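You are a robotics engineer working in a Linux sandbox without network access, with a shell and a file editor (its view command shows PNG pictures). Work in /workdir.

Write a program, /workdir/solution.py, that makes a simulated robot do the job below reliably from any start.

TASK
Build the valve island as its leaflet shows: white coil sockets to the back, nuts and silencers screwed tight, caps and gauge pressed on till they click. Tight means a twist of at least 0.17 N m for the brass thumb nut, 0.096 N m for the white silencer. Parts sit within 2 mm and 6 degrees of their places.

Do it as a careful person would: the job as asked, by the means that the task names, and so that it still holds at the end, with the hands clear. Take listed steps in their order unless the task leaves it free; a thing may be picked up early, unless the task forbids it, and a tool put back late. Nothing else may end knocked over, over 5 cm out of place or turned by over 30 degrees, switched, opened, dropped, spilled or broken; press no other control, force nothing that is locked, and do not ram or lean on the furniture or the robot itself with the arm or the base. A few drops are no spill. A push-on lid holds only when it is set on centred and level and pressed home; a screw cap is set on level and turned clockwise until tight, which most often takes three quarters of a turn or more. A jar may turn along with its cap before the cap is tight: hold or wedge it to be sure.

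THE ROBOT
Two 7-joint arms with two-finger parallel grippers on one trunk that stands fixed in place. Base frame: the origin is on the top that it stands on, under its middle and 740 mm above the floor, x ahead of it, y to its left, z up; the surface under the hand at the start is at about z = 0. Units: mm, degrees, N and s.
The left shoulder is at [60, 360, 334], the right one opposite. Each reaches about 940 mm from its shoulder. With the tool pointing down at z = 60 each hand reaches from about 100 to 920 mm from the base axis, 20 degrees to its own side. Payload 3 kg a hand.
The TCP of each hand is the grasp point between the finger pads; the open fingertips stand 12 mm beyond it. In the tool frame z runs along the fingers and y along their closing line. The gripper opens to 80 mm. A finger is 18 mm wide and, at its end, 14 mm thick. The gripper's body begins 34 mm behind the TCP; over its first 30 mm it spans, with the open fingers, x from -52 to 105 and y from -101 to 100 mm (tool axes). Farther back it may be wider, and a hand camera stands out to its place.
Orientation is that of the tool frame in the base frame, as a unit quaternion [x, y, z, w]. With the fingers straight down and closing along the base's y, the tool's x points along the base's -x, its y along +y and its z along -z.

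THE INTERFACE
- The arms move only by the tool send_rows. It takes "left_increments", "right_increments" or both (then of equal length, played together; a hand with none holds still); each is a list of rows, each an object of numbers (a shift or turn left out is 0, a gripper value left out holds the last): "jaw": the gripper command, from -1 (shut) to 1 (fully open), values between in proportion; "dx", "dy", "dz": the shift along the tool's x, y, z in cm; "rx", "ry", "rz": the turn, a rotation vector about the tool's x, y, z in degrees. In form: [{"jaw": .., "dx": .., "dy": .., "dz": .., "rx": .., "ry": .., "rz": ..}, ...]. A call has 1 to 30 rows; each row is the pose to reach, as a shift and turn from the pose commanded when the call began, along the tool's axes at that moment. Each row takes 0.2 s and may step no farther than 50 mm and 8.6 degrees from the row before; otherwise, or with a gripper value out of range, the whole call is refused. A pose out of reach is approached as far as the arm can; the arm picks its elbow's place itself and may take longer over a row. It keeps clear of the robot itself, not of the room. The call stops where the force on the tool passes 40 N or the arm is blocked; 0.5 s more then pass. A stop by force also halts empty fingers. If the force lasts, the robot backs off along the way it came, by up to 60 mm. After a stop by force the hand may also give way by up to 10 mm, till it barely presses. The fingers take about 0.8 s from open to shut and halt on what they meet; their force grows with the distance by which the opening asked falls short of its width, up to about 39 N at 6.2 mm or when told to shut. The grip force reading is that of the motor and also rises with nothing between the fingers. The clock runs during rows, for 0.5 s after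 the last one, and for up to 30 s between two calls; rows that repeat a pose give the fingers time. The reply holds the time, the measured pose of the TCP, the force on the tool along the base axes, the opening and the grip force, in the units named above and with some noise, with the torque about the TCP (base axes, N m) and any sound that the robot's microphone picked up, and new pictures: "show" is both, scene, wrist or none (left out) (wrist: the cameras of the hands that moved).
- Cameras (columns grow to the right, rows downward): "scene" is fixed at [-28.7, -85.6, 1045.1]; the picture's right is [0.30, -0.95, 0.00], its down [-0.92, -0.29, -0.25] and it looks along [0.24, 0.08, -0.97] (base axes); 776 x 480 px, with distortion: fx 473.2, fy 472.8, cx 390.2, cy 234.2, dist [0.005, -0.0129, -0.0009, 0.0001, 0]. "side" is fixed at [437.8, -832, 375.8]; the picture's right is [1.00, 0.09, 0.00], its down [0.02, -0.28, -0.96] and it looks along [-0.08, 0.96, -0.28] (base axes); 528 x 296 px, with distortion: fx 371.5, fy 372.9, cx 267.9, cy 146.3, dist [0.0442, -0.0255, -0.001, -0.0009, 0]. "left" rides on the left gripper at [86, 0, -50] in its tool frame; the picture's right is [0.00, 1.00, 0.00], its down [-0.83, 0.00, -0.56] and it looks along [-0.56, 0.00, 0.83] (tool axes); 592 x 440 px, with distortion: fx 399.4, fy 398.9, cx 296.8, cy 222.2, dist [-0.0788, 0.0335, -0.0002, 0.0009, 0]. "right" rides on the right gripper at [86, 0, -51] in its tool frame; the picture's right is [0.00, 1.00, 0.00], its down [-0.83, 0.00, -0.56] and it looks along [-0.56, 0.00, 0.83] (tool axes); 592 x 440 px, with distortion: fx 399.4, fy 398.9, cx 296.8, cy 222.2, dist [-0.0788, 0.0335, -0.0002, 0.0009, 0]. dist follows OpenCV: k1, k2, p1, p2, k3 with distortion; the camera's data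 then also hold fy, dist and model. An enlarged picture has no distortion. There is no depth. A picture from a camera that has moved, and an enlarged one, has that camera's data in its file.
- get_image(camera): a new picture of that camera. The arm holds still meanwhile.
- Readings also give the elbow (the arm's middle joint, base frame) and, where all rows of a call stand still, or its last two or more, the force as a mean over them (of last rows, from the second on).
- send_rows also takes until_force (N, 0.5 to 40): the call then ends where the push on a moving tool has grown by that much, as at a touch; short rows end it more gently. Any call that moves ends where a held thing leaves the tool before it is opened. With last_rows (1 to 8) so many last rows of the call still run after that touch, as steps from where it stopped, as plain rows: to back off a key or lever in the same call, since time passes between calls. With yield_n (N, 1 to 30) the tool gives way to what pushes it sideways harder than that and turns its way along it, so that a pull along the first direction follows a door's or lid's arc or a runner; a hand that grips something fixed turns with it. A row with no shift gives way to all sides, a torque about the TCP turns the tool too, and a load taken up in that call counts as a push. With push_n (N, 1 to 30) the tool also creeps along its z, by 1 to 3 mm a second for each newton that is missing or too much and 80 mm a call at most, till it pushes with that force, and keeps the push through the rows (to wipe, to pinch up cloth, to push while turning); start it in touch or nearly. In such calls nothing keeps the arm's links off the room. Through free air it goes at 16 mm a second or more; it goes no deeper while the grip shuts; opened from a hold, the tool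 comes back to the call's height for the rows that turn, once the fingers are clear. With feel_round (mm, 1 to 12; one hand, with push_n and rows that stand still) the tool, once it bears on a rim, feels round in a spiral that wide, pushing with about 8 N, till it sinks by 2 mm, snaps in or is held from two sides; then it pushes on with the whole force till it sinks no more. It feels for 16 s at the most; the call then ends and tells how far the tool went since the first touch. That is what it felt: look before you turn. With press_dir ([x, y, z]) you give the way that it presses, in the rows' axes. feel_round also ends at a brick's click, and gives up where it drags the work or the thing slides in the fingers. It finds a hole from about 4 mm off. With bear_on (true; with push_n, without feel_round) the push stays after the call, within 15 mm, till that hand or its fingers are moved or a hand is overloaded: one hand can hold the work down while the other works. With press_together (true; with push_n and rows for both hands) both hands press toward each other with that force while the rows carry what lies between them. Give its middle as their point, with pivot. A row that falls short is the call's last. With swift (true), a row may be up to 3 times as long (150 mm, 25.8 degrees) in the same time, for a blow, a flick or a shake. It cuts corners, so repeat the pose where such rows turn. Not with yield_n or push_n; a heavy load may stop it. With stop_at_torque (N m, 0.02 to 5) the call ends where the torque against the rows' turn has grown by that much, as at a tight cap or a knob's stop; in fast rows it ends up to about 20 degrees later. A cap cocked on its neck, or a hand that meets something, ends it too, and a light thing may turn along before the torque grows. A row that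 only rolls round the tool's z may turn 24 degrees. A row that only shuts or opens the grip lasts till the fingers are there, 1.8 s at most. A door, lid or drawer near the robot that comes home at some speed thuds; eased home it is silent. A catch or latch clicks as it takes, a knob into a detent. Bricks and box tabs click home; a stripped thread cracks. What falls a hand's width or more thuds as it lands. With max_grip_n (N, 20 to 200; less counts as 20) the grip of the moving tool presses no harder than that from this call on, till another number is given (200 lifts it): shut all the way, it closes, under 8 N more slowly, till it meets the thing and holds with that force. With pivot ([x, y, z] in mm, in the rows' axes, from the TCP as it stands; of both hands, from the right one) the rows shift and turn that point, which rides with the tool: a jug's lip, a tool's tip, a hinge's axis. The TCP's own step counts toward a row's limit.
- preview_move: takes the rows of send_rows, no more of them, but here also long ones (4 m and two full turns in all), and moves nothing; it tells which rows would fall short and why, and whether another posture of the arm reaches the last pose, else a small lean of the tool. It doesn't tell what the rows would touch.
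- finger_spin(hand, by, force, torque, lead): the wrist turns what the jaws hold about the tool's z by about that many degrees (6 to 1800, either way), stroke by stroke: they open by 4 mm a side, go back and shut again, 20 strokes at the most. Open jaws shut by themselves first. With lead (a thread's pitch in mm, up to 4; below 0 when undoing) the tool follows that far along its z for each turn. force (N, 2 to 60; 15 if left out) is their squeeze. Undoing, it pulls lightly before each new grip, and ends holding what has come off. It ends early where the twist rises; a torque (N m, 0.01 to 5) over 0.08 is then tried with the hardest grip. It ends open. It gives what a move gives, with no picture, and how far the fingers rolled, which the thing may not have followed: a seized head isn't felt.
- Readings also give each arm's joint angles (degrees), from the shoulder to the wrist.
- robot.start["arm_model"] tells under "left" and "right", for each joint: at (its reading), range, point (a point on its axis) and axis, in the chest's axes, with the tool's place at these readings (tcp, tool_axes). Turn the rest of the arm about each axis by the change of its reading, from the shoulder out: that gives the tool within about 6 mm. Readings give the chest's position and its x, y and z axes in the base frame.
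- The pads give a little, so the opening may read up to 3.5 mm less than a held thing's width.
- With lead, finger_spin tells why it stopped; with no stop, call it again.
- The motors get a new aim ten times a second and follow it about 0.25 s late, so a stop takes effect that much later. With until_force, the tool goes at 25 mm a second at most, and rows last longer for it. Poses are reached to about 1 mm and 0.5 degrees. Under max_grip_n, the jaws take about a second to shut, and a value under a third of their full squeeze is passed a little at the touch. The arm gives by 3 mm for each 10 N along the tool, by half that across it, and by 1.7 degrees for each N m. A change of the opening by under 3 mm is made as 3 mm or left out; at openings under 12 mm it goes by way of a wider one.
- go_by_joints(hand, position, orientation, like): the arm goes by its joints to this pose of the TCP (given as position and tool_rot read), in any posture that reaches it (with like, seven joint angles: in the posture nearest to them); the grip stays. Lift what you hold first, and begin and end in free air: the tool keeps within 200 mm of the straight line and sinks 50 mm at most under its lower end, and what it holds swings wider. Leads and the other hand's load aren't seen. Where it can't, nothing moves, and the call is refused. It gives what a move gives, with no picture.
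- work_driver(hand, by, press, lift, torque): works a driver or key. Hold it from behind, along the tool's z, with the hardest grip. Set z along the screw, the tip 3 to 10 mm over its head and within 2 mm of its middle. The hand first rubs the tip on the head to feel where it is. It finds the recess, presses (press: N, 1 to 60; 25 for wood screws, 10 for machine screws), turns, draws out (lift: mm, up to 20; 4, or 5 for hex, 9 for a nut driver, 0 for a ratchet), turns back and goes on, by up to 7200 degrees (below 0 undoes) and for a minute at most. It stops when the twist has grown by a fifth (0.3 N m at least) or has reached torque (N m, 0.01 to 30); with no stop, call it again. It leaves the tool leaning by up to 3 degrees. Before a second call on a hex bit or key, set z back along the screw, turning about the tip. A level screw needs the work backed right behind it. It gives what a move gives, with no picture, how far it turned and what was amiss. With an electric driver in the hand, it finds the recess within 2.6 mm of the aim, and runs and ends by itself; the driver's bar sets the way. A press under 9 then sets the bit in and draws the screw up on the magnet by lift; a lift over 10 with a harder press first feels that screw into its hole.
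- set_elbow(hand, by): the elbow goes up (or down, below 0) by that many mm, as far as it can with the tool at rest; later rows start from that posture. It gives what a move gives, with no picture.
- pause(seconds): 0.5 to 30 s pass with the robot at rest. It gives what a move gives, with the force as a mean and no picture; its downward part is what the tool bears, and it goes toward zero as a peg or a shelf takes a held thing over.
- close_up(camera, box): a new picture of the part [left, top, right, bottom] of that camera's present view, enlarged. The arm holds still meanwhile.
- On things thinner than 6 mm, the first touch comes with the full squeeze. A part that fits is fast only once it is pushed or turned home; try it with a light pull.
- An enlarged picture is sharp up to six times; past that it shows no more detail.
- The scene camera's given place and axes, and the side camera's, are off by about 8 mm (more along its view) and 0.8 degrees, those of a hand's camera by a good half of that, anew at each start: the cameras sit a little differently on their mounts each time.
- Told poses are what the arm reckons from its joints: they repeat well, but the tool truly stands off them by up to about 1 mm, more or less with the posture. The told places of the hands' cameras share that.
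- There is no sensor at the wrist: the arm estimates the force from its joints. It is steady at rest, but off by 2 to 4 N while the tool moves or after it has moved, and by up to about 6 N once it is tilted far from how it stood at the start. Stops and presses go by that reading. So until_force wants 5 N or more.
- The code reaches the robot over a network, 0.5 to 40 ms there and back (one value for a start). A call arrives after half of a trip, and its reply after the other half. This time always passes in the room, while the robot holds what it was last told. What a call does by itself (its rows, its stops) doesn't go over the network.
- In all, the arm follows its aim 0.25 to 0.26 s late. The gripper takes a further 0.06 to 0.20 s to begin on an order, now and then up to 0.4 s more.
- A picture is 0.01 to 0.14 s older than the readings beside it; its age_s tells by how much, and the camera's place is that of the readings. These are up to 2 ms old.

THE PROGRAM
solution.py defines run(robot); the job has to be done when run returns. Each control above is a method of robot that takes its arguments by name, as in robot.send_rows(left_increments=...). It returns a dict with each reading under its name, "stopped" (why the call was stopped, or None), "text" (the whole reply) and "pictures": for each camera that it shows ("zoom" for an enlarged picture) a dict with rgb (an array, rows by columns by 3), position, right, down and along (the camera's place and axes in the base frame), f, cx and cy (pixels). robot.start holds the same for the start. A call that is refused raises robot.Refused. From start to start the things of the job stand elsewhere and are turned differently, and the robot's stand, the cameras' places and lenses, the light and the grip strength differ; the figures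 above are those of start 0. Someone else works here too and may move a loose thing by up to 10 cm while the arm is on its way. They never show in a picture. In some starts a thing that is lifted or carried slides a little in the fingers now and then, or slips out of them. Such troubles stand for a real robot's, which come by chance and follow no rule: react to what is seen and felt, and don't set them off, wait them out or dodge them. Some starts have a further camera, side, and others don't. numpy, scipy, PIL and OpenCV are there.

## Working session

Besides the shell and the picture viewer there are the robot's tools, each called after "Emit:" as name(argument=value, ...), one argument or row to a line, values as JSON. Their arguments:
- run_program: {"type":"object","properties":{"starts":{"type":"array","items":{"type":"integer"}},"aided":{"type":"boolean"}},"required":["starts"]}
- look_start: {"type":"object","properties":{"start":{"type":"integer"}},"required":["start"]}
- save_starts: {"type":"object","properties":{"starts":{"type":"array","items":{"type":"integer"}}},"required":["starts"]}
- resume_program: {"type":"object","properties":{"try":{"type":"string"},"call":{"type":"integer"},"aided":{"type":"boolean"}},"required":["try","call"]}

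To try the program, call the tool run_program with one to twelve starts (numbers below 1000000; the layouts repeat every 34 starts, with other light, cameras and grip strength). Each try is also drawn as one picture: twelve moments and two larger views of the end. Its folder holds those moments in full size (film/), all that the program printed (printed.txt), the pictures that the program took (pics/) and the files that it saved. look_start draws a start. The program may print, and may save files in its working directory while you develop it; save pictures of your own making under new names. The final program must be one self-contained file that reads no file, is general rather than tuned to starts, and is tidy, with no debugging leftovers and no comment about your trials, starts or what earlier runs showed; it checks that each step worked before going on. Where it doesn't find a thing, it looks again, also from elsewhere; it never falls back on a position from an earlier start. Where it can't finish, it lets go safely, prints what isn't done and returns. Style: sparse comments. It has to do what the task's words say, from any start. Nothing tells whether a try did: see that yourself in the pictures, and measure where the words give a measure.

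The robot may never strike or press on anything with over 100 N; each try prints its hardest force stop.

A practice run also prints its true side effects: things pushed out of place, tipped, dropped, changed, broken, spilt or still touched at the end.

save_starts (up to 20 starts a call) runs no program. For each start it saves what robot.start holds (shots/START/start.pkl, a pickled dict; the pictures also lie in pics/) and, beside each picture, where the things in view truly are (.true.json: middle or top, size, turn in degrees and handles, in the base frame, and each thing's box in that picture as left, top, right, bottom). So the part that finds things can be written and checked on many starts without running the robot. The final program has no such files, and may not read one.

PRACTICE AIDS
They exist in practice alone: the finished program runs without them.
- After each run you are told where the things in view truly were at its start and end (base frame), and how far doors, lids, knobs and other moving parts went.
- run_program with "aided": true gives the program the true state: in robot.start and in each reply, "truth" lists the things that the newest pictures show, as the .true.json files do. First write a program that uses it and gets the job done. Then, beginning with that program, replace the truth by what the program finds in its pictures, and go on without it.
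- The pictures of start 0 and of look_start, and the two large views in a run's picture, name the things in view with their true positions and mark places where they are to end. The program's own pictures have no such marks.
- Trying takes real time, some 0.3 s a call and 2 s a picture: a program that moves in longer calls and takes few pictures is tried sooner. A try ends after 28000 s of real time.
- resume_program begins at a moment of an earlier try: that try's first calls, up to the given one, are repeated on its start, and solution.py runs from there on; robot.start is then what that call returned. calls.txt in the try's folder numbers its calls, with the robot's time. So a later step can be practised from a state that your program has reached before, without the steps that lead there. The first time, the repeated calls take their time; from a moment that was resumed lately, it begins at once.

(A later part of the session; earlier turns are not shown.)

```bash
cd /workdir && cat src/p0_head.py src/p1_kin.py src/p2_shapes.py
```

```text
"""Builds the valve island: seals, valves, bar, nuts, coils, caps, silencers, gauge."""
import copy
import itertools

import cv2
import numpy as np
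from scipy.optimize import least_squares
from scipy.spatial import ConvexHull, cKDTree
from scipy.spatial.transform import Rotation

cv2.setNumThreads(1)
HANDS = ("left", "right")
UP = np.array([0.0, 0.0, 1.0])


class Trouble(Exception):
    """A step did not work; the caller may try another way."""


# ---------------------------------------------------------------- poses

def pose(xyz=(0, 0, 0), rot=None):
    T = np.eye(4)
    T[:3, 3] = xyz
    if rot is not None:
        T[:3, :3] = rot
    return T


def shift(x=0.0, y=0.0, z=0.0):
    return pose((x, y, z))


def turn(axis, degrees):
    return pose(rot=Rotation.from_euler(axis, degrees, degrees=True).as_matrix())


def twist(v):
    """Pose from a shift (mm) and a rotation vector (degrees)."""
    return pose(v[:3], Rotation.from_rotvec(np.radians(v[3:6])).as_matrix())


def untwist(T):
    return np.r_[T[:3, 3], np.degrees(Rotation.from_matrix(T[:3, :3]).as_rotvec())]


def inv(T):
    return pose(-T[:3, :3].T @ T[:3, 3], T[:3, :3].T)


def apply(T, points):
    return np.asarray(points, float) @ T[:3, :3].T + T[:3, 3]


def unit(v):
    return v / np.sqrt((v * v).sum(-1, keepdims=True) + 1e-18)


def wrap(degrees, period=360.0):
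    return (degrees + period / 2) % period - period / 2


def yaw_of(T):
    return np.degrees(np.arctan2(T[1, 0], T[0, 0]))


def tilt_of(T):
    return np.degrees(np.arccos(np.clip(T[2, 2], -1, 1)))


def other(hand):
    return "left" if hand == "right" else "right"


DOWN = turn("y", 180)


# ---------------------------------------------------------------- arm model

def axis_rotations(axis, degrees):
    a = np.radians(degrees)[..., None, None]
    K = np.cross(np.eye(3), axis)
    return np.eye(3) + np.sin(a) * K + (1 - np.cos(a)) * (K @ K)


def angle_about(axis, u, v):
    """The turn about axis that takes u towards v."""
    along = (u @ axis) * (v @ axis)
    return np.degrees(np.arctan2(np.cross(u, v) @ axis, (u * v).sum(-1) - along))


def two_turns(a, b, u, v, branch):
    """Turns about a and b (at right angles) with Ra Rb u = v."""
    ca, cb = v @ a, u @ b
    rest = (u * u).sum(-1) - ca ** 2 - cb ** 2
    side = branch * np.sqrt(np.maximum(rest, 0))
    mid = ca[:, None] * a + cb[:, None] * b + side[:, None] * np.cross(a, b)
    return angle_about(a, mid, v), angle_about(b, u, mid), rest > 0


def ball_row(a, b, radius, count):
    return [[*p, radius] for p in np.linspace(a, b, count)]


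# Balls round the hand, in tool axes: body, camera, bracket, back plate, fingers.
HAND_BALLS = np.array(ball_row((0, -72, -68), (0, 72, -68), 36, 7)
                      + [[88, 0, -52, 22], [58, 0, -82, 14], [-36, 0, -68, 24]]
                      + ball_row((0, -30, -12), (0, 30, -12), 22, 3), float)
# The camera mast with its bracket, in the base frame.
MAST_BALLS = np.array([[0, 0, 20, 52], [0, 0, 75, 40]] + ball_row((-95, 0, 118), (38, 0, 118), 32, 5)
                      + ball_row((0, 0, 160), (0, 0, 900), 26, 22) + [[-60, 0, 900, 130]], float)


class Arm:
    """Kinematics of one arm, and balls that enclose its links."""

    def __init__(self, model, chest):
        self.limits, self.errors = np.array(model["range"], float), np.zeros(7)
        self.axes = unit(np.array(model["axis"], float) @ chest[:3, :3].T)
        self.points = apply(chest, model["point"])
        self.tool = chest @ pose(model["tcp"], Rotation.from_matrix(np.array(model["tool_axes"]).T).as_matrix())
        # Restate the model with every joint at zero.
        links = self.links(-np.array(model["at"], float)[None])[0]
        self.axes = np.array([T[:3, :3] @ a for T, a in zip(links, self.axes)])
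        self.points = np.array([apply(T, p) for T, p in zip(links, self.points)])
        self.tool = links[6] @ self.tool
        p, a = self.points, self.axes
        self.shoulder, self.wrist = p[1], p[5]
        fore = p[5] - unit(a[4]) * ((p[5] - p[3]) @ a[4])
        along = unit(p[5] - fore)
        on_tool = lambda *xyz: apply(self.tool, xyz)
        balls = [
            ball_row(p[1] - 190 * UP, p[1], 62, 4) + ball_row(p[1] - 65 * a[1], p[1] + 65 * a[1], 62, 2),
            ball_row(p[1] + 60 * UP, p[2] - 60 * UP, 60, 4),
            ball_row(p[3] - 50 * a[3], p[3] + 50 * a[3], 60, 3) + [[*p[2], 55]],
            ball_row(fore + 40 * along, fore + 170 * along, 58, 3),
            ball_row(fore + 220 * along - 40 * a[5], p[5] - 75 * a[5], 42, 4) + [[*p[5], 52]],
            ball_row(on_tool(0, 0, -245), on_tool(0, 0, -195), 48, 2),
            ball_row(on_tool(0, 0, -165), on_tool(0, 0, -125), 46, 2) + [[*on_tool(0, -66, -128), 30],
                                                                        [*on_tool(0, 66, -128), 30]]
            + [[*on_tool(*b[:3]), b[3]] for b in HAND_BALLS]]
        self.link_of = np.array([i for i, row in enumerate(balls) for _ in row])
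        balls = np.array([b for row in balls for b in row])
        self.centres, self.radii = balls[:, :3], balls[:, 3]
        foot = p[1] * (1, 1, 0)
        self.foot = np.array(ball_row(foot + (0, 0, 20), foot + (0, 0, 100), 72, 3)
                             + ball_row(foot + (-50, 0, 40), foot + (-95, 0, 30), 85, 2))

    def links(self, q):
        out, T = np.empty((len(q), 7, 4, 4)), np.eye(4)
        for i in range(7):
            step = np.tile(np.eye(4), (len(q), 1, 1))
            step[:, :3, :3] = axis_rotations(self.axes[i], q[:, i])
            step[:, :3, 3] = self.points[i] - step[:, :3, :3] @ self.points[i]
            out[:, i] = T = T @ step
        return out

    def tools(self, q):
        return self.links(np.atleast_2d(q))[:, 6] @ self.tool

    def bias(self, q):
        """What takes a told pose to the true one, given the errors learnt for the joint readings."""
        told, true = self.tools([q, q + self.errors])
        return true @ inv(told)

    def balls(self, q):
        T = self.links(np.atleast_2d(q))[:, self.link_of]
        return np.einsum("nbij,bj->nbi", T[..., :3, :3], self.centres) + T[..., :3, 3]

    def postures(self, T, step=4.0, margin=3.0):
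        """All joint solutions for a tool pose, one family member per step of the last joint."""
        a, p = self.axes, self.points
        q7 = np.arange(self.limits[6, 0] + margin, self.limits[6, 1] - margin, step)
        R7 = axis_rotations(a[6], q7)
        whole = T @ inv(self.tool)
        seen = np.einsum("nij,j->ni", R7, apply(inv(whole), self.shoulder) - p[6]) + p[6] - self.wrist
        upper, lower = self.shoulder - p[3], self.wrist - p[3]
        lu, ll = np.linalg.norm(upper), np.linalg.norm(lower)
        cos = (lu ** 2 + ll ** 2 - (seen ** 2).sum(1)) / (2 * lu * ll)
        q4 = (angle_about(a[3], lower, upper) - np.degrees(np.arccos(np.clip(cos, -1, 1)))) % 360
        R4 = axis_rotations(a[3], q4)
        wanted = np.einsum("nji,j->ni", R4, upper) - lower
        found = []
        for wrist_branch in (1, -1):
            q5, q6, ok = two_turns(a[4], a[5], seen, wanted, wrist_branch)
            rest = R4 @ axis_rotations(a[4], q5) @ axis_rotations(a[5], q6) @ R7
            R123 = whole[:3, :3] @ rest.transpose(0, 2, 1)
            for shoulder_branch in (1, -1):
                q1, q2, _ = two_turns(a[0], a[1], np.tile(a[2], (len(q7), 1)), R123 @ a[2], shoulder_branch)
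                R3 = (axis_rotations(a[0], q1) @ axis_rotations(a[1], q2)).transpose(0, 2, 1) @ R123
                q3 = angle_about(a[2], a[1], R3 @ a[1])
                found.append(np.c_[q1, q2, q3, q4, q5, q6, q7][ok & (abs(cos) < 1)])
        q = np.vstack(found)
        return q[self.slack(q) > margin]

    def slack(self, q):
        return np.minimum(q - self.limits[:, 0], self.limits[:, 1] - q).min(-1)

    def own_gap(self, q, balls=None):
        """Least distance of the moving links to the arm's own foot and first links, and to the mast."""
        balls = self.balls(q) if balls is None else balls
        far, near = self.link_of >= 4, self.link_of <= 1
        gap = ball_gap(balls[:, far], self.radii[far], balls[:, near], self.radii[near])
        gap = np.minimum(gap, ball_gap(balls[:, far], self.radii[far], self.foot[:, :3], self.foot[:, 3]))
        hand, fore = np.arange(len(far)) >= len(far) - len(HAND_BALLS), (self.link_of == 3) | (self.link_of == 4)
        gap = np.minimum(gap, ball_gap(balls[:, hand], self.radii[hand], balls[:, fore], self.radii[fore]) + 10)
        out = self.link_of >= 2
        return np.minimum(gap, ball_gap(balls[:, out], self.radii[out], MAST_BALLS[:, :3], MAST_BALLS[:, 3]))


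def ball_gap(a, ra, b, rb):
    square = (a * a).sum(-1)[..., :, None] + (b * b).sum(-1)[..., None, :] - 2 * a @ np.swapaxes(b, -1, -2)
    return (np.sqrt(np.maximum(square, 0)) - ra[:, None] - rb).min((-1, -2))


# ---------------------------------------------------------------- shapes

def ring(diameter, count=24, start=0.0):
    a = np.radians(start + 360.0 * np.arange(count) / count)
    return diameter / 2 * np.c_[np.cos(a), np.sin(a)]


def oblong(width, depth, corner=0.0):
    signs = np.array([[1, 1], [-1, 1], [-1, -1], [1, -1]])
    half = np.array([width, depth]) / 2 - corner
    if not corner:
        return signs * half
    return np.vstack([s * (half + ring(2 * corner, 12)[:4]) for s in signs])


class Solid:
    """A convex piece: outlines stacked at their heights."""

    def __init__(self, layers, colour=None, at=(0, 0)):
        self.corners = np.vstack([np.c_[outline + at, np.full(len(outline), z)] for outline, z in layers])
        self.colour = colour
        self.hull = ConvexHull(self.corners)
        self.planes = np.unique(self.hull.equations.round(5), axis=0)

    def edges(self, spacing):
        """Rows of point, step to the next point, and the normals of the two faces that meet there."""
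        rows, normals = [], self.hull.equations[:, :3]
        for i, neighbours in enumerate(self.hull.neighbors):
            for k, j in enumerate(neighbours):
                if j > i and normals[i] @ normals[j] < 0.9995:
                    a, b = self.corners[np.delete(self.hull.simplices[i], k)]
                    n = max(1, round(np.linalg.norm(b - a) / spacing))
                    rows += [[a + (b - a) * (m + 0.5) / n, (b - a) / n, normals[i], normals[j]] for m in range(n)]
        return rows

    def skin(self, spacing):
        """Rows of point and normal, spread evenly over the faces."""
        a, b, c = self.corners[self.hull.simplices].transpose(1, 0, 2)
        area = np.cumsum(np.linalg.norm(np.cross(b - a, c - a), axis=1) / 2)
        n = np.arange(int(area[-1] / spacing ** 2) + 8) + 0.5
        face = np.searchsorted(area, n / len(n) * area[-1])
        r, s = np.sqrt(n * 0.7548777 % 1)[:, None], (n * 0.5698403 % 1)[:, None]
        return np.stack([a[face] * (1 - r) + b[face] * r * (1 - s) + c[face] * r * s,
                         self.hull.equations[face, :3]], 1)


def prism(outline, low, high, colour=None, at=(0, 0)):
    return Solid([(outline, low), (outline, high)], colour, at)


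def rod(diameter, low, high, colour=None, at=(0, 0), foot=0.0, tip=0.0):
    """A cylinder, with its ends bevelled by foot and tip."""
    layers = [(ring(diameter - 2 * foot), low), (ring(diameter), low + foot),
              (ring(diameter), high - tip), (ring(diameter - 2 * tip), high)]
    return Solid(layers, colour, at)


def hole(diameter, z, at=(0, 0), facing=1):
    """Edge rows of a dark round mark on a level face."""
    rim = np.c_[ring(diameter, 16), np.zeros(16)]
    return [[p + (*at, z), np.cross(UP, p) * np.pi / 8, facing * UP, facing * UP] for p in rim]


class Shape:
    """A thing made of solids and marks, with points along its edges and on its faces."""

    def __init__(self, solids, holes=(), spacing=2.0):
        self.solids, self.planes = solids, np.vstack([s.planes for s in solids])
        self.firsts = np.cumsum([0] + [len(s.planes) for s in solids[:-1]])
        groups = [(s.edges(spacing), s.colour) for s in solids] + [(h, "hole") for h in holes]
        edges = np.array([row for rows, _ in groups for row in rows])
        tones = np.array([TONES.index(colour) for rows, colour in groups for _ in rows])
        keep = self.depth(edges[:, 0] + 0.3 * unit(edges[:, 2] + edges[:, 3])) > 0
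        self.edges, self.edge_tones = edges[keep], tones[keep]
        bend = (self.edges[:, 2] * self.edges[:, 3]).sum(1)
        end = abs(self.edges[:, 2:, 2]).max(1) > 0.99
        self.sharp = (bend < 0.5) | (end & (bend < 0.8)) | (self.edge_tones == TONES.index("hole"))
        skins = [s.skin(1.5 * spacing) for s in solids]
        skin = np.vstack(skins)
        tones = np.concatenate([np.full(len(k), TONES.index(s.colour)) for k, s in zip(skins, solids)])
        keep = self.depth(skin[:, 0] + 0.3 * skin[:, 1]) > 0
        for rows in holes:
            rim = np.array(rows)[:, 0]
            keep &= np.linalg.norm(skin[:, 0] - rim.mean(0), axis=1) > np.linalg.norm(rim[0] - rim.mean(0)) + 0.5
        self.skin, self.skin_tones = skin[keep], tones[keep]
        self.corners = np.vstack([s.corners for s in solids])
        self.middle = (self.corners.min(0) + self.corners.max(0)) / 2
        self.radius = np.linalg.norm(self.corners - self.middle, axis=1).max()
        points = np.vstack([self.corners, self.edges[:, 0], self.skin[:, 0]])
        self.cloud = points[np.unique(np.floor(points / 3), axis=0, return_index=True)[1]]
        cell = max(self.radius / 4, 14)
        centres = (np.unique(np.floor(points / cell), axis=0) + 0.5) * cell
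        self.cover = np.c_[centres, np.full(len(centres), 0.87 * cell)]

    def depth(self, points):
        """About the distance of each point from the shape; below zero inside."""
        return np.maximum.reduceat(points @ self.planes[:, :3].T + self.planes[:, 3], self.firsts, axis=-1).min(-1)

    def hides(self, points, eye):
        """Whether the shape lies between each point and the eye."""
        here = points @ self.planes[:, :3].T + self.planes[:, 3] + 0.15
        there = self.planes[:, :3] @ eye + self.planes[:, 3]
        t = here / (here - there + 1e-12)
        enter = np.maximum.reduceat(np.where(here > there, t, 0), self.firsts, axis=1)
        leave = np.minimum.reduceat(np.where(here < there, t, 1), self.firsts, axis=1)
        return (np.maximum(enter, 0) < np.minimum(leave, 1)).any(1)


class Balls:
    """Part of the robot, as far as it blocks the view."""

    def __init__(self, centres, radii):
        self.centres, self.radii, self.cover = centres, radii, np.c_[centres, radii]

    def hides(self, points, eye):
        way, off = unit(points - eye), self.centres - eye
        along = way @ off.T
        return ((along > 0) & ((off * off).sum(1) - along ** 2 < self.radii ** 2)).any(1)
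```

```bash
cd /workdir && cat src/p3_parts.py src/p4_vision.py
```

```text
# ---------------------------------------------------------------- the kit

TONES = [None, "hole", "black", "white", "orange", "red", "green", "blue", "brass", "yellow"]

# The island's frame has x to the right, y to the back and its origin on the manifold's top.
STATIONS = (-51.0, -17.0, 17.0, 51.0)
STUDS = ((-88.0, -15.0), (88.0, -15.0))
EXHAUSTS = ((128.0, -23.0), (128.0, 23.0))
GAUGE_PORT = (-128.0, 0.0)
PORTS = [(u, v) for u in STATIONS for v in (-9.0, 0.0, 9.0)]
DECK, RAILS, STEM_BACK = 28.0, 14.0, 13.0


def through(diameter, height, at=(0, 0)):
    return [hole(diameter, height, at), hole(diameter, 0, at, -1)]


def valve(colour):
    return Shape([prism(oblong(22, 52), 0, 32, colour), rod(9, 32, 69, at=(0, STEM_BACK), tip=1.5)])


SHAPES = {
    "manifold": Shape([prism(oblong(300, 80, 1.5), -DECK, 0)]
                      + [rod(4, 0, 12, at=(u, v), tip=1.2) for u in STATIONS for v in (-19, 19)]
                      + [rod(6, 0, 55.5, at=p, tip=1) for p in STUDS],
                      [hole(6, 0, p) for p in PORTS] + [hole(10.4, 0, p) for p in EXHAUSTS]
                      + [hole(8.4, 0, GAUGE_PORT)], 4.0),
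    "holder": Shape([prism(oblong(171, 40, 1.5), 0, 15)], [hole(9.6, 15, (x, 0)) for x in (-60.3, 0, 60.3)], 4.0),
    "fittings": Shape([prism(oblong(134, 13), -22, -6, at=(0, -46))]
                      + [prism(oblong(20, 116), -DECK, -21, at=(u, 0)) for u in (-110, 110)], (), 3.0),
    "rack": Shape([prism(oblong(208, 126), 0, 5, at=(0, 27)), prism(oblong(186, 30), 5, 13)], (), 4.0),
    "leaflet": Shape([Solid([(oblong(420, 195) + (0, 97.5), 0), (oblong(420, 4) + (0, 150.5), 257)])], (), 8.0),
    "finger": Shape([prism(oblong(18, 16), -8, 11, at=(0, 7)),
                     Solid([(oblong(18, 16) + (0, 7), -8), (oblong(22, 29) + (0, 14), -34)])]),
    "seal": Shape([prism(oblong(22, 52, 2), 0, 5, "orange")],
                  [h for v in (-19, -9, 0, 9, 19) for h in through(4.8 if abs(v) > 9 else 5.7, 5, (0, v))]),
    "blue valve": valve("blue"),
    "red valve": valve("red"),
    "green valve": valve("green"),
    "block": Shape([prism(oblong(22, 52), 0, 32, "black")], [hole(4.8, 0, (0, v), -1) for v in (-19, 19)]),
    "bar": Shape([prism(oblong(198, 16, 2), 0, 8)], through(7, 8, (-88, 0)) + through(7, 8, (88, 0)), 3.0),
    "nut": Shape([rod(14, 0, 5, "brass"), rod(24.5, 5, 15, "brass")], through(6.2, 15)),
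    "coil": Shape([prism(oblong(22, 24, 2), 0, 28, "black"), prism(oblong(16, 9, 1), 7, 23, "white", (0, 16.5))],
                  through(9.6, 28)),
    "cap": Shape([rod(18, 0, 14, "yellow", tip=1.5)], [hole(9, 0, facing=-1)]),
    "silencer": Shape([rod(10, -8, 0, "brass", foot=1.5), prism(ring(20.8, 6), 0, 7, "brass"),
                       rod(18, 7, 32, "white", tip=1.5)]),
    "gauge": Shape([rod(8, 0, 17, "brass"), rod(40, 17, 36, "black", foot=1, tip=1),
                    rod(35.5, 36, 36.4, "white")]),
}

FLIP = turn("y", 180)
SIDES = [turn("y", 90), turn("y", -90)]
ENDS = [turn("x", 90), turn("x", -90)]
ROUND = 1


class Kind:
    """What the parts of one name have in common: how many there are, the tones and patch sizes that give
    them away, the turn about their axis after which they are the same, and the ways they can have fallen."""

    def __init__(self, count, patches, period, fallen):
        self.count, self.patches, self.period, self.fallen = count, patches, period, fallen


KINDS = {
    "seal": Kind(4, {"orange": 26}, 180, []),
    "bar": Kind(1, {}, 180, []),
    "holder": Kind(1, {}, 180, []),
    "blue valve": Kind(1, {"blue": 30}, 360, SIDES + ENDS),
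    "red valve": Kind(1, {"red": 30}, 360, SIDES + ENDS),
    "green valve": Kind(1, {"green": 30}, 360, SIDES + ENDS),
    "cap": Kind(3, {"yellow": 18}, ROUND, [FLIP, turn("y", 90)]),
    "nut": Kind(2, {"brass": 24}, ROUND, [FLIP, turn("y", 90)]),
    "silencer": Kind(2, {"brass": 10, "white": 18}, ROUND, [turn("y", 90) @ turn("z", 30), FLIP]),
    "gauge": Kind(1, {"white": 34, "black": 30}, ROUND, [FLIP, turn("y", 90), turn("y", 45)]),
    "coil": Kind(3, {"black": 20}, 360, [FLIP] + SIDES + ENDS[:1]),
    "block": Kind(1, {"black": 28}, 180, [FLIP, SIDES[0], ENDS[0]]),
}


class Thing:
    def __init__(self, name, T, score=1.0, shape=None):
        self.name, self.T, self.score = name, T, score
        self.shape = shape or SHAPES[name]
        self.fitted = False

    @property
    def centre(self):
        return apply(self.T, self.shape.middle)

    @property
    def loose(self):
        return self.name in KINDS and not self.fitted


def posed(things):
    return [(t.shape, t.T) for t in things]


def resting(shape, T, level):
    """T, raised or lowered until the shape just touches that level."""
    return shift(z=level - apply(T, shape.corners)[:, 2].min()) @ T


# ---------------------------------------------------------------- pictures

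# Hue (degrees), its tolerance and the least saturation of each paint, in log colour.
PAINTS = {"orange": (62, 11, 0.5), "red": (35, 16, 0.42), "green": (172, 30, 0.24), "blue": (240, 25, 0.38),
          "brass": (74, 16, 0.42), "yellow": (82, 12, 0.6)}
CHROMA = np.array([[0.7071, -0.7071, 0], [0.4082, 0.4082, -0.8165]], np.float32)


class Camera:
    """What has been learnt about one camera: its true mount and the colour that it gives the mat."""

    def __init__(self, arm=None):
        self.arm, self.fix = arm, np.eye(4)
        self.mat = np.log([86.0, 94.0, 95.0])


class View:
    def __init__(self, picture, camera, joints=None, screens=()):
        self.camera, self.joints, self.screens = camera, joints, list(screens)
        self.rgb = picture["rgb"]
        self.height, self.width = self.rgb.shape[:2]
        axes = np.array([picture["right"], picture["down"], picture["along"]]).T
        self.told = pose(picture["position"], Rotation.from_matrix(axes).as_matrix())
        self.focal = np.array([picture["f"], picture.get("fy", picture["f"])])
        self.centre = np.array([picture["cx"], picture["cy"]])
        self.dist = np.array(picture.get("dist", np.zeros(5)), float)
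        self.cache = {}
        self.locate()

    def locate(self, frame=None):
        if frame is None:
            frame = self.told @ self.camera.fix
            if self.joints is not None:
                frame = self.camera.arm.bias(self.joints) @ frame
        self.frame, self.back, self.eye, self.cones = frame, inv(frame), frame[:3, 3], {}

    def project(self, points):
        p = apply(self.back, points)
        xy = np.clip(p[..., :2] / np.maximum(p[..., 2:], 1.0), -2, 2)
        x, y = xy[..., 0], xy[..., 1]
        k1, k2, p1, p2, _ = self.dist
        r2 = x * x + y * y
        g = 1 + k1 * r2 + k2 * r2 * r2
        xy = np.stack([x * g + 2 * p1 * x * y + p2 * (r2 + 2 * x * x),
                       y * g + 2 * p2 * x * y + p1 * (r2 + 2 * y * y)], -1)
        return xy * self.focal + self.centre

    def on_level(self, pixels, z):
        """Where the rays of these pixels meet the height z."""
        xy = (np.asarray(pixels, float).reshape(-1, 1, 2) - self.centre) / self.focal
        xy = cv2.undistortPoints(xy, np.eye(3), self.dist)[:, 0]
        rays = np.c_[xy, np.ones(len(xy))] @ self.frame[:3, :3].T
        return self.eye + rays * ((z - self.eye[2]) / np.minimum(rays[:, 2], -1e-3))[:, None]

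    def inside(self, uv, border=2):
        return ((uv > border) & (uv < (self.width - 1 - border, self.height - 1 - border))).all(-1)

    def hidden(self, points, things=()):
        """Whether one of these posed shapes, or the robot, is in front of each point."""
        out = np.zeros(len(points), bool)
        if len(points):
            ways = unit(points - self.eye)
            axis = unit(ways.mean(0))
            spread = np.arccos(min(1.0, (ways @ axis).min()))
            for shape, T in [*things, *self.screens]:
                key = (id(shape), T.tobytes())
                if key not in self.cones:
                    off = apply(T, shape.cover[:, :3]) - self.eye
                    size = np.arcsin(np.minimum(shape.cover[:, 3] / np.linalg.norm(off, axis=1), 1))
                    self.cones[key] = (unit(off) * 0.99999, np.where(size > 1.5, np.pi, size), inv(T))
                centres, sizes, back = self.cones[key]
                if (np.arccos(centres @ axis) < sizes + spread).any():
                    out |= shape.hides(apply(back, points), apply(back, self.eye))
        return out

    def sample(self, image, uv):
        flat = np.asarray(uv, np.float32).reshape(len(uv), -1, 2)
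        out = cv2.remap(image, flat, None, cv2.INTER_LINEAR, borderMode=cv2.BORDER_REPLICATE)
        return out.reshape(uv.shape[:-1] + image.shape[2:])

    @property
    def smooth(self):
        if "smooth" not in self.cache:
            self.cache["smooth"] = cv2.GaussianBlur(self.rgb.astype(np.float32), (0, 0), 0.7)
        return self.cache["smooth"]

    @property
    def colours(self):
        """Log colour, with the mat's brightness at zero and the camera's cast taken out."""
        return np.log(self.smooth + 8) - (self.camera.mat + (0.1, 0.0, -0.02)).astype(np.float32)

    @property
    def tones(self):
        """One plane for each tone: 1 where the pixel may have it."""
        if "tones" not in self.cache:
            colours = self.colours
            chroma, light = colours @ CHROMA.T, colours.mean(2)
            hue = np.degrees(np.arctan2(chroma[..., 1], chroma[..., 0]))
            strength = np.linalg.norm(chroma, axis=2)
            planes = {None: light < -99, "hole": light < -99, "black": (light < -0.12) & (strength < 0.24),
                      "white": (light > -0.05) & (strength < 0.3) & (chroma[..., 1] > -0.05)}
            for name, (middle, spread, least) in PAINTS.items():
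                planes[name] = (abs(wrap(hue - middle)) < spread) & (strength > least)
            self.cache["tones"] = np.stack([planes[t] for t in TONES]).astype(np.uint8)
        return self.cache["tones"]

    def has_tone(self, uv, tones):
        x, y = np.clip(np.rint(uv), 0, (self.width - 1, self.height - 1)).astype(int).T
        return self.tones[tones, y, x].T > 0


def lit(shape, T, points):
    """A weight that is small near the foot of a thing, where it stands in its own shade."""
    heights = shape.corners @ T[2, :3] + T[2, 3]
    return np.clip((points[:, 2] - heights.min()) / min(0.7 * np.ptp(heights), 18), 0.2, 1)


class Outline:
    """The edges of a posed shape that a view shows, and the contrast across each of them."""

    def __init__(self, view, shape, T, others=(), reach=4.0, step=0.5):
        self.step = step
        e = shape.edges
        front = np.einsum("nki,ni->nk", e[:, 2:], unit(apply(inv(T), view.eye) - e[:, 0]))
        rim = (front[:, 0] > 0) != (front[:, 1] > 0)
        pick = np.flatnonzero(rim | (shape.sharp & (front.min(1) > 0.12)))
        points = apply(T, e[pick, 0])
        uv = view.project(points)
        keep = view.inside(uv, 3)
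        keep[keep] = ~view.hidden(points[keep], [(shape, T), *others])
        self.share = keep.mean() if len(keep) else 0.0
        pick, self.points, self.uv = pick[keep], points[keep], uv[keep]
        self.own, self.rim, self.tones = e[pick, 0], rim[pick], shape.edge_tones[pick]
        self.count = len(pick)
        if not self.count:
            return
        along = view.project(self.points + e[pick, 1] @ T[:3, :3].T) - self.uv
        length = np.linalg.norm(along, axis=1)
        self.weight = np.minimum(length, 6.0) / 3 * lit(shape, T, self.points)
        along = unit(along)
        self.normal = along[:, ::-1] * (1, -1)
        slope = np.stack([view.project(self.points + 0.1 * a) - self.uv for a in np.eye(3)], 2) * 10
        pull = np.einsum("nk,nki->ni", self.normal, slope)
        marks = self.tones == TONES.index("hole")
        out = np.where(marks[:, None], np.cross(e[pick, 1], UP), e[pick, 2] + e[pick, 3]) @ T[:3, :3].T
        sign = np.where((pull * out).sum(1) < 0, -1.0, 1.0)[:, None]
        self.normal, self.pull = self.normal * sign, pull * sign
        n = int(reach / self.step) + 2
        offsets = np.arange(-n, n + 1) * self.step
        line = self.uv[:, None] + offsets[:, None] * self.normal[:, None]
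        aside = (along * np.minimum(length / 3, 2.0)[:, None])[:, None]
        colour = sum(view.sample(view.smooth, line + k * aside) for k in (-1, 0, 1)) / 3
        change = colour[:, 2:] - colour[:, :-2]
        grey = change.mean(2)
        self.offsets = offsets[1:-1]
        self.slope = np.sqrt(grey ** 2 + 4 * ((change - grey[..., None]) ** 2).mean(2))
        self.contrast = self.slope / (colour[:, 1:-1].mean(2) + 15)
        painted = self.rim & (self.tones >= TONES.index("orange"))
        inner = view.has_tone(line[:, 1:-1] - 2 * self.normal[:, None], self.tones)
        outer = view.has_tone(line[:, 1:-1] + 2.5 * self.normal[:, None], self.tones)
        trust = np.where(painted[:, None], np.where(inner, np.where(outer, 0.5, 1.0), 0.25), 1.0)
        darker = self.rim & (self.tones == TONES.index("black"))
        trust = np.where(darker[:, None] & (grey < 0), 0.4, trust)
        self.merit = trust * self.contrast / (self.contrast + 0.03)

    def peaks(self, spread):
        """For each edge point the offset of the likeliest edge in the picture, and its merit."""
        s = self.slope
        top = (s[:, 1:-1] >= s[:, :-2]) & (s[:, 1:-1] > s[:, 2:])
        merit = self.merit[:, 1:-1] * top
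        k = np.argmax(merit ** 2 * np.exp(-0.5 * (self.offsets[1:-1] / spread) ** 2), 1)
        rows = np.arange(self.count)
        a, b, c = s[rows, k], s[rows, k + 1], s[rows, k + 2]
        between = np.clip(0.5 * (a - c) / np.minimum(a - 2 * b + c, -1e-6), -0.5, 0.5)
        return self.offsets[k + 1] + between * self.step, merit[rows, k]

    def best_slide(self, slides):
        """The one of these shifts that puts the outline on the strongest edges, and their merit."""
        k = np.rint((slides @ self.pull.T - self.offsets[0]) / self.step).astype(int)
        merit = self.merit[np.arange(self.count), np.clip(k, 0, len(self.offsets) - 1)]
        total = merit @ self.weight / self.weight.sum()
        return slides[np.argmax(total)], total.max()

    def agreement(self):
        if self.count < 8:
            return 0.0
        offset, merit = self.peaks(1.5)
        near = np.exp(-0.5 * (offset / 1.0) ** 2) * np.minimum(merit / 0.6, 1)
        weight = self.weight * np.where(self.rim, 1.0, 0.6)
        return float(near @ weight / weight.sum())


ON_TABLE = (30, 30, 0.01, 0.01, 0.01, 30)


def fit(views, shape, T, others=(), free=ON_TABLE, axes=np.eye(3), spreads=(4, 3, 2, 1.5, 1, 1), riders=()):
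    """Moves T until the shape's edges lie on the pictures' edges; free is how far each of the three
    shifts and three turns about the given axes may plausibly go. Riders are posed shapes that move along."""
    centre, moved = apply(T, shape.middle), np.zeros(6)
    basis, start = pose(centre, axes), T
    stiffness = np.diag(1 / np.array(free, float) ** 2)
    for spread in spreads:
        rows, misses, weights = [], [], []
        group = [(shape, T)] + [(s, T @ inv(start) @ S) for s, S in riders]
        for view, member in itertools.product(views, group):
            o = Outline(view, *member, [*others, *(g for g in group if g is not member)], 2 * spread)
            if o.count >= 6:
                offset, merit = o.peaks(spread)
                arm = o.points - apply(T, shape.middle)
                rows.append(np.c_[o.pull @ axes, np.radians(np.cross(arm, o.pull)) @ axes])
                misses.append(offset)
                weights.append(o.weight * merit ** 2)
        if not rows:
            break
        J, miss, weight = np.vstack(rows), np.concatenate(misses), np.concatenate(weights)
        step = np.zeros(6)
        for _ in range(4):
            w = weight / (1 + ((miss - J @ step) / (0.5 * spread)) ** 2) ** 2
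            step = np.linalg.solve(J.T @ (J * w[:, None]) + stiffness, J.T @ (w * miss) - stiffness @ moved)
        moved += step
        T = basis @ twist(moved) @ inv(basis) @ start
    return T


def tone_fill(view, shape, T, others=()):
    """How much of what should be seen of the shape has the right tone, each tone counting alike."""
    points = apply(T, shape.skin[:, 0])
    facing = (shape.skin[:, 1] @ T[:3, :3].T * unit(view.eye - points)).sum(1)
    uv = view.project(points)
    keep = (facing > 0.2) & (shape.skin_tones > 0) & view.inside(uv)
    if others is not None:
        keep[keep] = ~view.hidden(points[keep], [(shape, T), *others])
    if not keep.any():
        return 1.0
    tones, area = shape.skin_tones[keep], (facing * lit(shape, T, points))[keep]
    total = np.bincount(tones, area)
    right = np.bincount(tones, area * view.has_tone(uv[keep], tones))
    weight = np.minimum(total / total.sum(), 0.3)
    return float((right / np.maximum(total, 1e-6)) @ weight / weight.sum())


def rate(views, shape, T, others=()):
    """From 0 to 1, how well the pictures bear out the shape at T."""
    total, weights, most = 0.0, 1e-6, 0.0
    for view in views:
        o = Outline(view, shape, T, others, 3.0)
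        if o.count >= 12:
            painted = o.rim & (o.tones >= TONES.index("orange"))
            spill = view.has_tone(o.uv[painted] + 4 * o.normal[painted], o.tones[painted]).sum() / (o.rim.sum() + 1)
            weight = o.weight.sum() * o.share
            total += weight * o.agreement() * (0.2 + 0.8 * tone_fill(view, shape, T, others)) * (1 - spill)
            weights += weight
            most = max(most, o.share)
    return total / weights * min(1.0, most / 0.4)
```

```bash
cd /workdir && cat src/p5_find.py src/p6_rig.py
```

```text
# ---------------------------------------------------------------- finding things

SURE, LIKELY = 0.68, 0.5


def plan_view(view, frame, xs, ys):
    """The picture as seen square-on in the frame's xy plane, rows along ys, and where it is valid."""
    x, y = np.meshgrid(xs, ys)
    uv = view.project(apply(frame, np.stack([x, y, 0 * x], -1)))
    return view.sample(view.smooth, uv), view.inside(uv)


def spot_manifold(view):
    """The island's frame from the twelve port dots in one picture, and how well they match."""
    xs, ys = np.arange(-650.0, 350.0), np.arange(130.0, 480.0)
    base = shift(z=DECK) @ turn("z", -90)
    flat, valid = plan_view(view, base, xs, ys)
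    grey = np.log(flat.mean(2) + 8)
    dark = cv2.morphologyEx(grey, cv2.MORPH_BLACKHAT, cv2.getStructuringElement(cv2.MORPH_ELLIPSE, (13, 13)))
    dark = (dark * valid).astype(np.float32)
    best = (0.0, None)
    for angle in np.arange(-21.0, 22.0, 3.0):
        pattern = np.zeros((91, 151), np.float32)
        for x, y, _ in apply(turn("z", angle), np.c_[PORTS, np.zeros(12)]):
            cv2.circle(pattern, (round(16 * (75 + x)), round(16 * (45 + y))), 44, 1.0, -1, shift=4)
        pattern = cv2.GaussianBlur(pattern, (0, 0), 1.3)
        match = cv2.matchTemplate(dark, pattern, cv2.TM_CCOEFF_NORMED)
        match *= cv2.matchTemplate(dark, pattern / pattern.sum(), cv2.TM_CCORR) > 0.08
        _, score, _, (col, row) = cv2.minMaxLoc(match)
        if score > best[0]:
            best = (score, base @ shift(xs[col + 75], ys[row + 45]) @ turn("z", angle))
    return best


def patches(view, tone, size, z):
    """Pixels in the middle of patches of that tone and about that size, and how clear each is."""
    key = (tone, size)
    if key not in view.cache:
        plane = view.tones[TONES.index(tone)].astype(np.float32)
        colours = view.colours
        if tone == "black":
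            feature = plane * (np.clip(-colours.mean(2), 0, 1) + np.clip(4 * (colours @ (1, 0, -1) + 0.1), 0, 0.5))
        elif tone == "white":
            feature = np.clip(colours.mean(2), -0.5, 1)
        else:
            feature = plane
        reach = (view.eye[2] - z) / max(-view.frame[2, 2], 0.5)
        sigma = 0.3 * size * view.focal[0] / reach
        near, wide = (cv2.GaussianBlur(np.float32(feature), (0, 0), s) for s in (sigma, 2 * sigma))
        peak = near - (1.0 if tone == "white" else 0.5) * wide
        top = (peak == cv2.dilate(peak, np.ones((int(3 * sigma) | 1,) * 2))) & (peak > 0.1)
        rows, cols = np.nonzero(top & (cv2.blur(plane, (int(2 * sigma) | 1,) * 2) > 0.35))
        view.cache[key] = np.c_[cols, rows], peak[rows, cols] * (2.0 if tone == "white" else 1.0)
    return view.cache[key]


def best_views(views, point, others, count=3):
    """The views that show that point best."""
    merits = []
    for view in views:
        off = view.eye - point
        if off[2] > 0.45 * np.linalg.norm(off) and view.inside(view.project(point), 4):
            near = point + np.array([[0, 0, 0], [12, 0, 0], [-12, 0, 0], [0, 12, 0], [0, -12, 0]])
            clear = (view.inside(view.project(near)) & ~view.hidden(near, others)).mean()
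            merits.append((clear ** 2 * off[2] / (off @ off), view))
    return [view for merit, view in sorted(merits, key=lambda m: -m[0])[:count] if merit > 0]


def attitudes(name, fallen):
    """The orientations to try for a part."""
    kind = KINDS[name]
    rests = [np.eye(4)] + (kind.fallen if fallen else [])
    if name == "silencer":
        rests = kind.fallen if fallen else kind.fallen[:1]
    out = []
    for rest in rests:
        standing = abs(rest[2, 2]) > 0.99
        span = kind.period if standing or name == "block" else 360
        out += [turn("z", yaw) @ rest for yaw in range(0, span, 15)]
    return out


def match_patch(views, view, pixel, name, tone, level, others, fallen):
    """The best pose for a part that lies on that level and shows its tone at that pixel of the view."""
    shape = SHAPES[name]
    steps = np.arange(-9.0, 9.1, 1.0)
    slides = np.array([(x, y, 0) for x in steps for y in steps if x * x + y * y < 90])
    guesses = []
    for R in attitudes(name, fallen):
        T = resting(shape, R, level)
        T = shift(*(view.on_level(pixel, level + 15)[0] - apply(T, shape.middle))[:2]) @ T
        facing = np.maximum(shape.skin[:, 1] @ T[:3, :3].T @ unit(view.eye - T[:3, 3]), 0)
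        weight = facing * (shape.skin_tones == TONES.index(tone))
        if weight.sum() > 1:
            middle = apply(T, weight @ shape.skin[:, 0] / weight.sum())
            T = shift(*(view.on_level(pixel, middle[2])[0] - middle)[:2]) @ T
            scale = view.focal[0] / np.linalg.norm(view.eye - middle)
            o = Outline(view, shape, T, others, 10 * scale, max(0.5, scale / 2))
            if o.count >= 12:
                slide, merit = o.best_slide(slides)
                T = shift(*slide) @ T
                guesses.append((merit * (0.2 + 0.8 * tone_fill(view, shape, T, None)), scale, T))
    guesses.sort(key=lambda g: -g[0])
    best = None
    for merit, scale, T in guesses[:6 if fallen else 4]:
        if merit < max(0.25, 0.75 * guesses[0][0]) or (best and best.score > 0.8):
            break
        T = fit([view], shape, T, others, spreads=np.maximum(scale, 1) * np.array([3, 2, 1.2]))
        if rate([view], shape, T, others) > 0.3:
            T = fit(views, shape, T, others, spreads=(2.5, 1.5, 1))
            score = rate(views, shape, T, others)
            if best is None or score > best.score:
                best = Thing(name, T, score)
    return best


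def overlap(a, b):
    """Whether two things would take up the same room."""
    apart = np.linalg.norm(a.centre - b.centre)
    if apart > a.shape.radius + b.shape.radius:
        return False
    return apart < 12 or b.shape.depth(apply(inv(b.T) @ a.T, a.shape.cloud)).min() < -3


def seeds_for(views, name, known, level, where):
    """Patches that may be a part of that name, as point, view, pixel and tone; the likeliest first."""
    others, seeds, ranks = posed(known), [], []
    height = level + min(1.2 * SHAPES[name].middle[2], 25)
    for tone, size in KINDS[name].patches.items():
        mine, strengths = [], []
        for view in views:
            pixels, strength = patches(view, tone, size, height)
            if len(pixels):
                points = view.on_level(pixels, height)
                keep = view.inside(pixels, 5) & where(points) & (unit(view.eye - points)[:, 2] > 0.5)
                keep[keep] = ~view.hidden(points[keep], others)
                mine += [(p, view, px, tone) for p, px in zip(points[keep], pixels[keep])]
                strengths += list(strength[keep])
        # A true patch shows in every view of its place.
        points, votes, chances = np.array([s[0] for s in mine]), np.zeros(len(mine)), np.zeros(len(mine))
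        for view in views if mine else ():
            shown = view.inside(view.project(points), 15) & (unit(view.eye - points)[:, 2] > 0.55)
            shown[shown] = ~view.hidden(points[shown], others)
            near = np.linalg.norm(points[:, None] - points, axis=2) < 16
            vote = (near * np.array([s[1] is view for s in mine]) * strengths).max(1)
            votes, chances = votes + vote, chances + (shown | (vote > 0))
        seeds += mine
        ranks += [vote / (chance + 0.3) * unit(s[1].eye - s[0])[2] for vote, chance, s in zip(votes, chances, mine)]
    return [seeds[i] for i in np.argsort(ranks)[::-1]]


def candidates(views, name, known, level, where, fallen=False, enough=1):
    """Places where a part of that name may lie on that level, the best first; where tests points."""
    others, found, tried = posed(known), [], []
    for point, view, pixel, tone in seeds_for(views, name, known, level, where):
        sure = [t for t in found if t.score > SURE]
        if len(sure) >= enough or len(tried) >= 10 + 3 * enough:
            break
        if any(t.shape.depth(apply(inv(t.T), point)) < 8 for t in sure) \
                or sum(np.linalg.norm(p - point) < 16 for p in tried) >= 2:
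            continue
        tried.append(point)
        thing = match_patch(best_views(views, point, others), view, pixel, name, tone, level, others, fallen)
        if thing and thing.score > 0.25 and not any(overlap(thing, t) for t in known):
            found.append(thing)
    kept = []
    for thing in sorted(found, key=lambda t: -t.score):
        if not any(overlap(thing, t) for t in kept):
            kept.append(thing)
    return kept


def find_drilled(views, name, known, level, where):
    """A grey bar or block on that level, by the two dark holes farthest apart in its top."""
    shape, others, guesses = SHAPES[name], posed(known), []
    top, span = level + shape.corners[:, 2].max(), {"bar": 176.0, "holder": 120.6}[name]
    for view in views:
        light = view.colours.mean(2)
        size = int(14 * view.focal[0] / (view.eye[2] - top)) | 1
        dark = cv2.morphologyEx(light, cv2.MORPH_BLACKHAT, np.ones((size, size)))
        dark = cv2.GaussianBlur(dark, (0, 0), size / 8)
        rows, cols = np.nonzero((dark == cv2.dilate(dark, np.ones((size, size)))) & (dark > 0.17))
        if len(rows) < 2:
            continue
        dots = view.on_level(np.c_[cols, rows], top)
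        keep = where(dots) & (unit(view.eye - dots)[:, 2] > 0.5)
        keep[keep] = ~view.hidden(dots[keep], others)
        dots, depths = dots[keep], dark[rows, cols][keep]
        for i, j in zip(*np.nonzero(np.triu(abs(np.linalg.norm(dots[:, None] - dots, axis=2) - span) < 4))):
            way = dots[j] - dots[i]
            between = view.project(dots[i] + np.r_[0.1:0.35:6j, 0.65:0.9:6j][:, None] * way)
            if view.has_tone(between, TONES.index("white")).mean() > 0.7:
                T = shift(*(dots[i] + way / 2)[:2], level) @ turn("z", np.degrees(np.arctan2(way[1], way[0])))
                guesses.append((min(depths[i], depths[j]) - view.sample(light, between).std(), view, T))
    best = Thing(name, None, 0.0)
    for _, view, T in sorted(guesses, key=lambda g: -g[0])[:40]:
        T = fit([view], shape, T, others, spreads=(2, 1))
        if best.score < SURE and rate([view], shape, T, others) > 0.4:
            seeing = best_views(views, apply(T, shape.middle) + 12 * UP, others)
            T = fit(seeing, shape, T, others, spreads=(3, 2, 1))
            best = max(best, Thing(name, T, rate(seeing, shape, T, others)), key=lambda t: t.score)
    return [best] if best.score > LIKELY else []


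def find_leaflet(views, island, lefts):
    """A leaflet standing behind the island, with its left end somewhere in that range."""
    rim = np.array([(u, 5, 9) for u in np.linspace(-200, 200, 17)]
                   + [(u, 0.5 * r, 0.866 * r) for u in (-203, 203) for r in (30, 60, 90, 120)])
    mat = np.array([(u, -6, 0) for u in np.linspace(-200, 200, 17)]
                   + [(u, v, 0) for u in (-217, 217) for v in (0, 5, 10, 15)])
    guesses = np.array([island @ shift(u + 210, v, -DECK) @ turn("z", yaw) for u in np.arange(*lefts, 6.0)
                        for v in range(120, 280, 5) for yaw in (-6, -4, -2, 0, 2, 4, 6)])
    points = np.einsum("nij,pj->npi", guesses[:, :3, :3], np.vstack([rim, mat])) + guesses[:, None, :3, 3]
    total = np.zeros(len(guesses))
    for view in views:
        uv = view.project(points)
        light, seen = np.clip(view.sample(view.colours.mean(2), uv), 0, 0.6), view.inside(uv)
        total += ((light[:, :len(rim)] - light[:, len(rim):]) * seen[:, :len(rim)] * seen[:, len(rim):]).sum(1)
    T = fit(views, SHAPES["leaflet"], guesses[np.argmax(total)], spreads=(3, 2, 1))
    return Thing("leaflet", T, total.max())


def find_strangers(views, island, known):
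    """Whatever stands on the neighbour's mat, as round posts."""
    xs, ys = np.arange(424.0, 640.0, 2), np.arange(-100.0, 200.0, 2)
    frame = island @ shift(z=12 - DECK)
    points = apply(frame, np.stack([*np.meshgrid(xs, ys), np.zeros((len(ys), len(xs)))], -1))
    odd, seen = np.zeros(points.shape[:2]), np.zeros(points.shape[:2])
    for view in views:
        uv = view.project(points)
        valid = view.inside(uv) & (unit(view.eye - points)[..., 2] > 0.65)
        valid[valid] = ~view.hidden(points[valid], posed(known))
        if valid.sum() > 2000:
            colours = view.sample(view.colours, uv)
            off = colours - np.median(colours[valid], axis=0)
            differs = (np.linalg.norm(off @ CHROMA.T, axis=2) > 0.1) | (abs(off.mean(2) + 0.15) > 0.45)
            odd, seen = odd + valid * differs, seen + valid
    taken = cv2.morphologyEx((odd > 0.6 * seen).astype(np.uint8), cv2.MORPH_CLOSE, np.ones((5, 5)))
    depth, posts = 2 * cv2.distanceTransform(np.pad(taken, 1), cv2.DIST_L2, 5)[1:-1, 1:-1], []
    while depth.max() > 11:
        _, radius, _, (col, row) = cv2.minMaxLoc(depth)
        posts.append(rod(2 * radius + 2, -DECK, 2, at=(xs[col], ys[row])))
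        cv2.circle(depth, (col, row), int(radius / 2) + 2, 0, -1)
    return [Thing("strangers", island, shape=Shape(posts, (), 3.0))] if posts else []


# ---------------------------------------------------------------- the robot

ROW_KEYS = ("dx", "dy", "dz", "rx", "ry", "rz")


class Rig:
    """The robot's readings, and its moves in terms of base-frame poses."""

    def __init__(self, robot):
        self.robot, self.state = robot, dict(robot.start)
        chest = pose(self.state["chest position"], np.array(self.state["chest axes"]).T)
        self.arms = {h: Arm(self.state["arm_model"][h], chest) for h in HANDS}
        self.cameras = {h: Camera(self.arms[h]) for h in HANDS}
        self.lenses = {h: View(self.state["pictures"][h], self.cameras[h]) for h in HANDS}
        self.mounts = {h: inv(self.tool(h)) @ self.lenses[h].told for h in HANDS}

    def call(self, control, **arguments):
        try:
            reply = getattr(self.robot, control)(**arguments)
        except self.robot.Refused as refusal:
            raise Trouble(f"{control} was refused: {refusal}")
        self.state.update(reply)
        return reply

    def tool(self, hand):
        told = pose(self.state[hand + "_position"], Rotation.from_quat(self.state[hand + "_tool_rot"]).as_matrix())
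        return self.arms[hand].bias(self.joints(hand)) @ told

    def joints(self, hand):
        return np.array(self.state[hand + "_joint angles"], float)

    def opening(self, hand):
        return float(self.state[hand + "_opening"])

    def rows(self, hand, goals, step, spin=8.0):
        """Rows that lead in straight lines through the goals."""
        back, last, out = inv(self.tool(hand)), np.zeros(6), []
        for goal in goals:
            move = untwist(back @ goal)
            change = move - last
            count = int(np.ceil(max(np.linalg.norm(change[:3]) / step, np.linalg.norm(change[3:]) / spin, 0.1)))
            out += [last + change * (k + 1) / count for k in range(count)]
            last = move
        if len(out) > 30:
            return self.rows(hand, goals, 1.2 * step, min(1.2 * spin, 24.0))
        return [dict(zip(ROW_KEYS, (move * (0.1, 0.1, 0.1, 1, 1, 1)).tolist())) for move in out]

    def can_glide(self, hand, *goals):
        reply = self.robot.preview_move(**{hand + "_increments": self.rows(hand, goals, 20)})
        return not reply.get(hand + " hand would fall short")

    def glide(self, hand, *goals, step=20.0, **options):
        return self.call("send_rows", **{hand + "_increments": self.rows(hand, goals, step)}, **options)

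    def jaws(self, hand, width):
        self.call("send_rows", **{hand + "_increments": [{"jaw": float(np.clip(width / 40 - 1, -1, 1))}]})

    def swing(self, hand, T, q):
        T = inv(self.arms[hand].bias(q)) @ T
        return self.call("go_by_joints", hand=hand, position=T[:3, 3].tolist(), like=q.tolist(),
                         orientation=Rotation.from_matrix(T[:3, :3]).as_quat().tolist())

    def screens(self, hand, T, opening, joints):
        """What of the robot can block this hand's camera."""
        balls = [MAST_BALLS]
        for side, arm in self.arms.items():
            links = np.c_[arm.balls(joints[side])[0], arm.radii]
            balls += [links[arm.link_of < 5] if side == hand else links, arm.foot]
        balls = np.vstack(balls)
        return [(Balls(balls[:, :3], balls[:, 3]), np.eye(4))] + [
            (SHAPES["finger"], T @ turn("z", a) @ shift(y=opening / 2)) for a in (0, 180)]

    def look(self, hand):
        picture = self.call("get_image", camera=hand)["pictures"][hand]
        joints = {h: self.joints(h) for h in HANDS}
        screens = self.screens(hand, self.tool(hand), self.opening(hand), joints)
        return View(picture, self.cameras[hand], joints[hand], screens)

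    def gaze(self, hand, target, yaw, distance, slant):
        """The tool pose from which the camera sees target at that distance, slant degrees off the vertical."""
        R = turn("z", yaw) @ DOWN @ turn("y", 34 - slant)
        camera = R @ self.mounts[hand]
        return shift(*(target - distance * camera[:3, 2] - camera[:3, 3])) @ R
```

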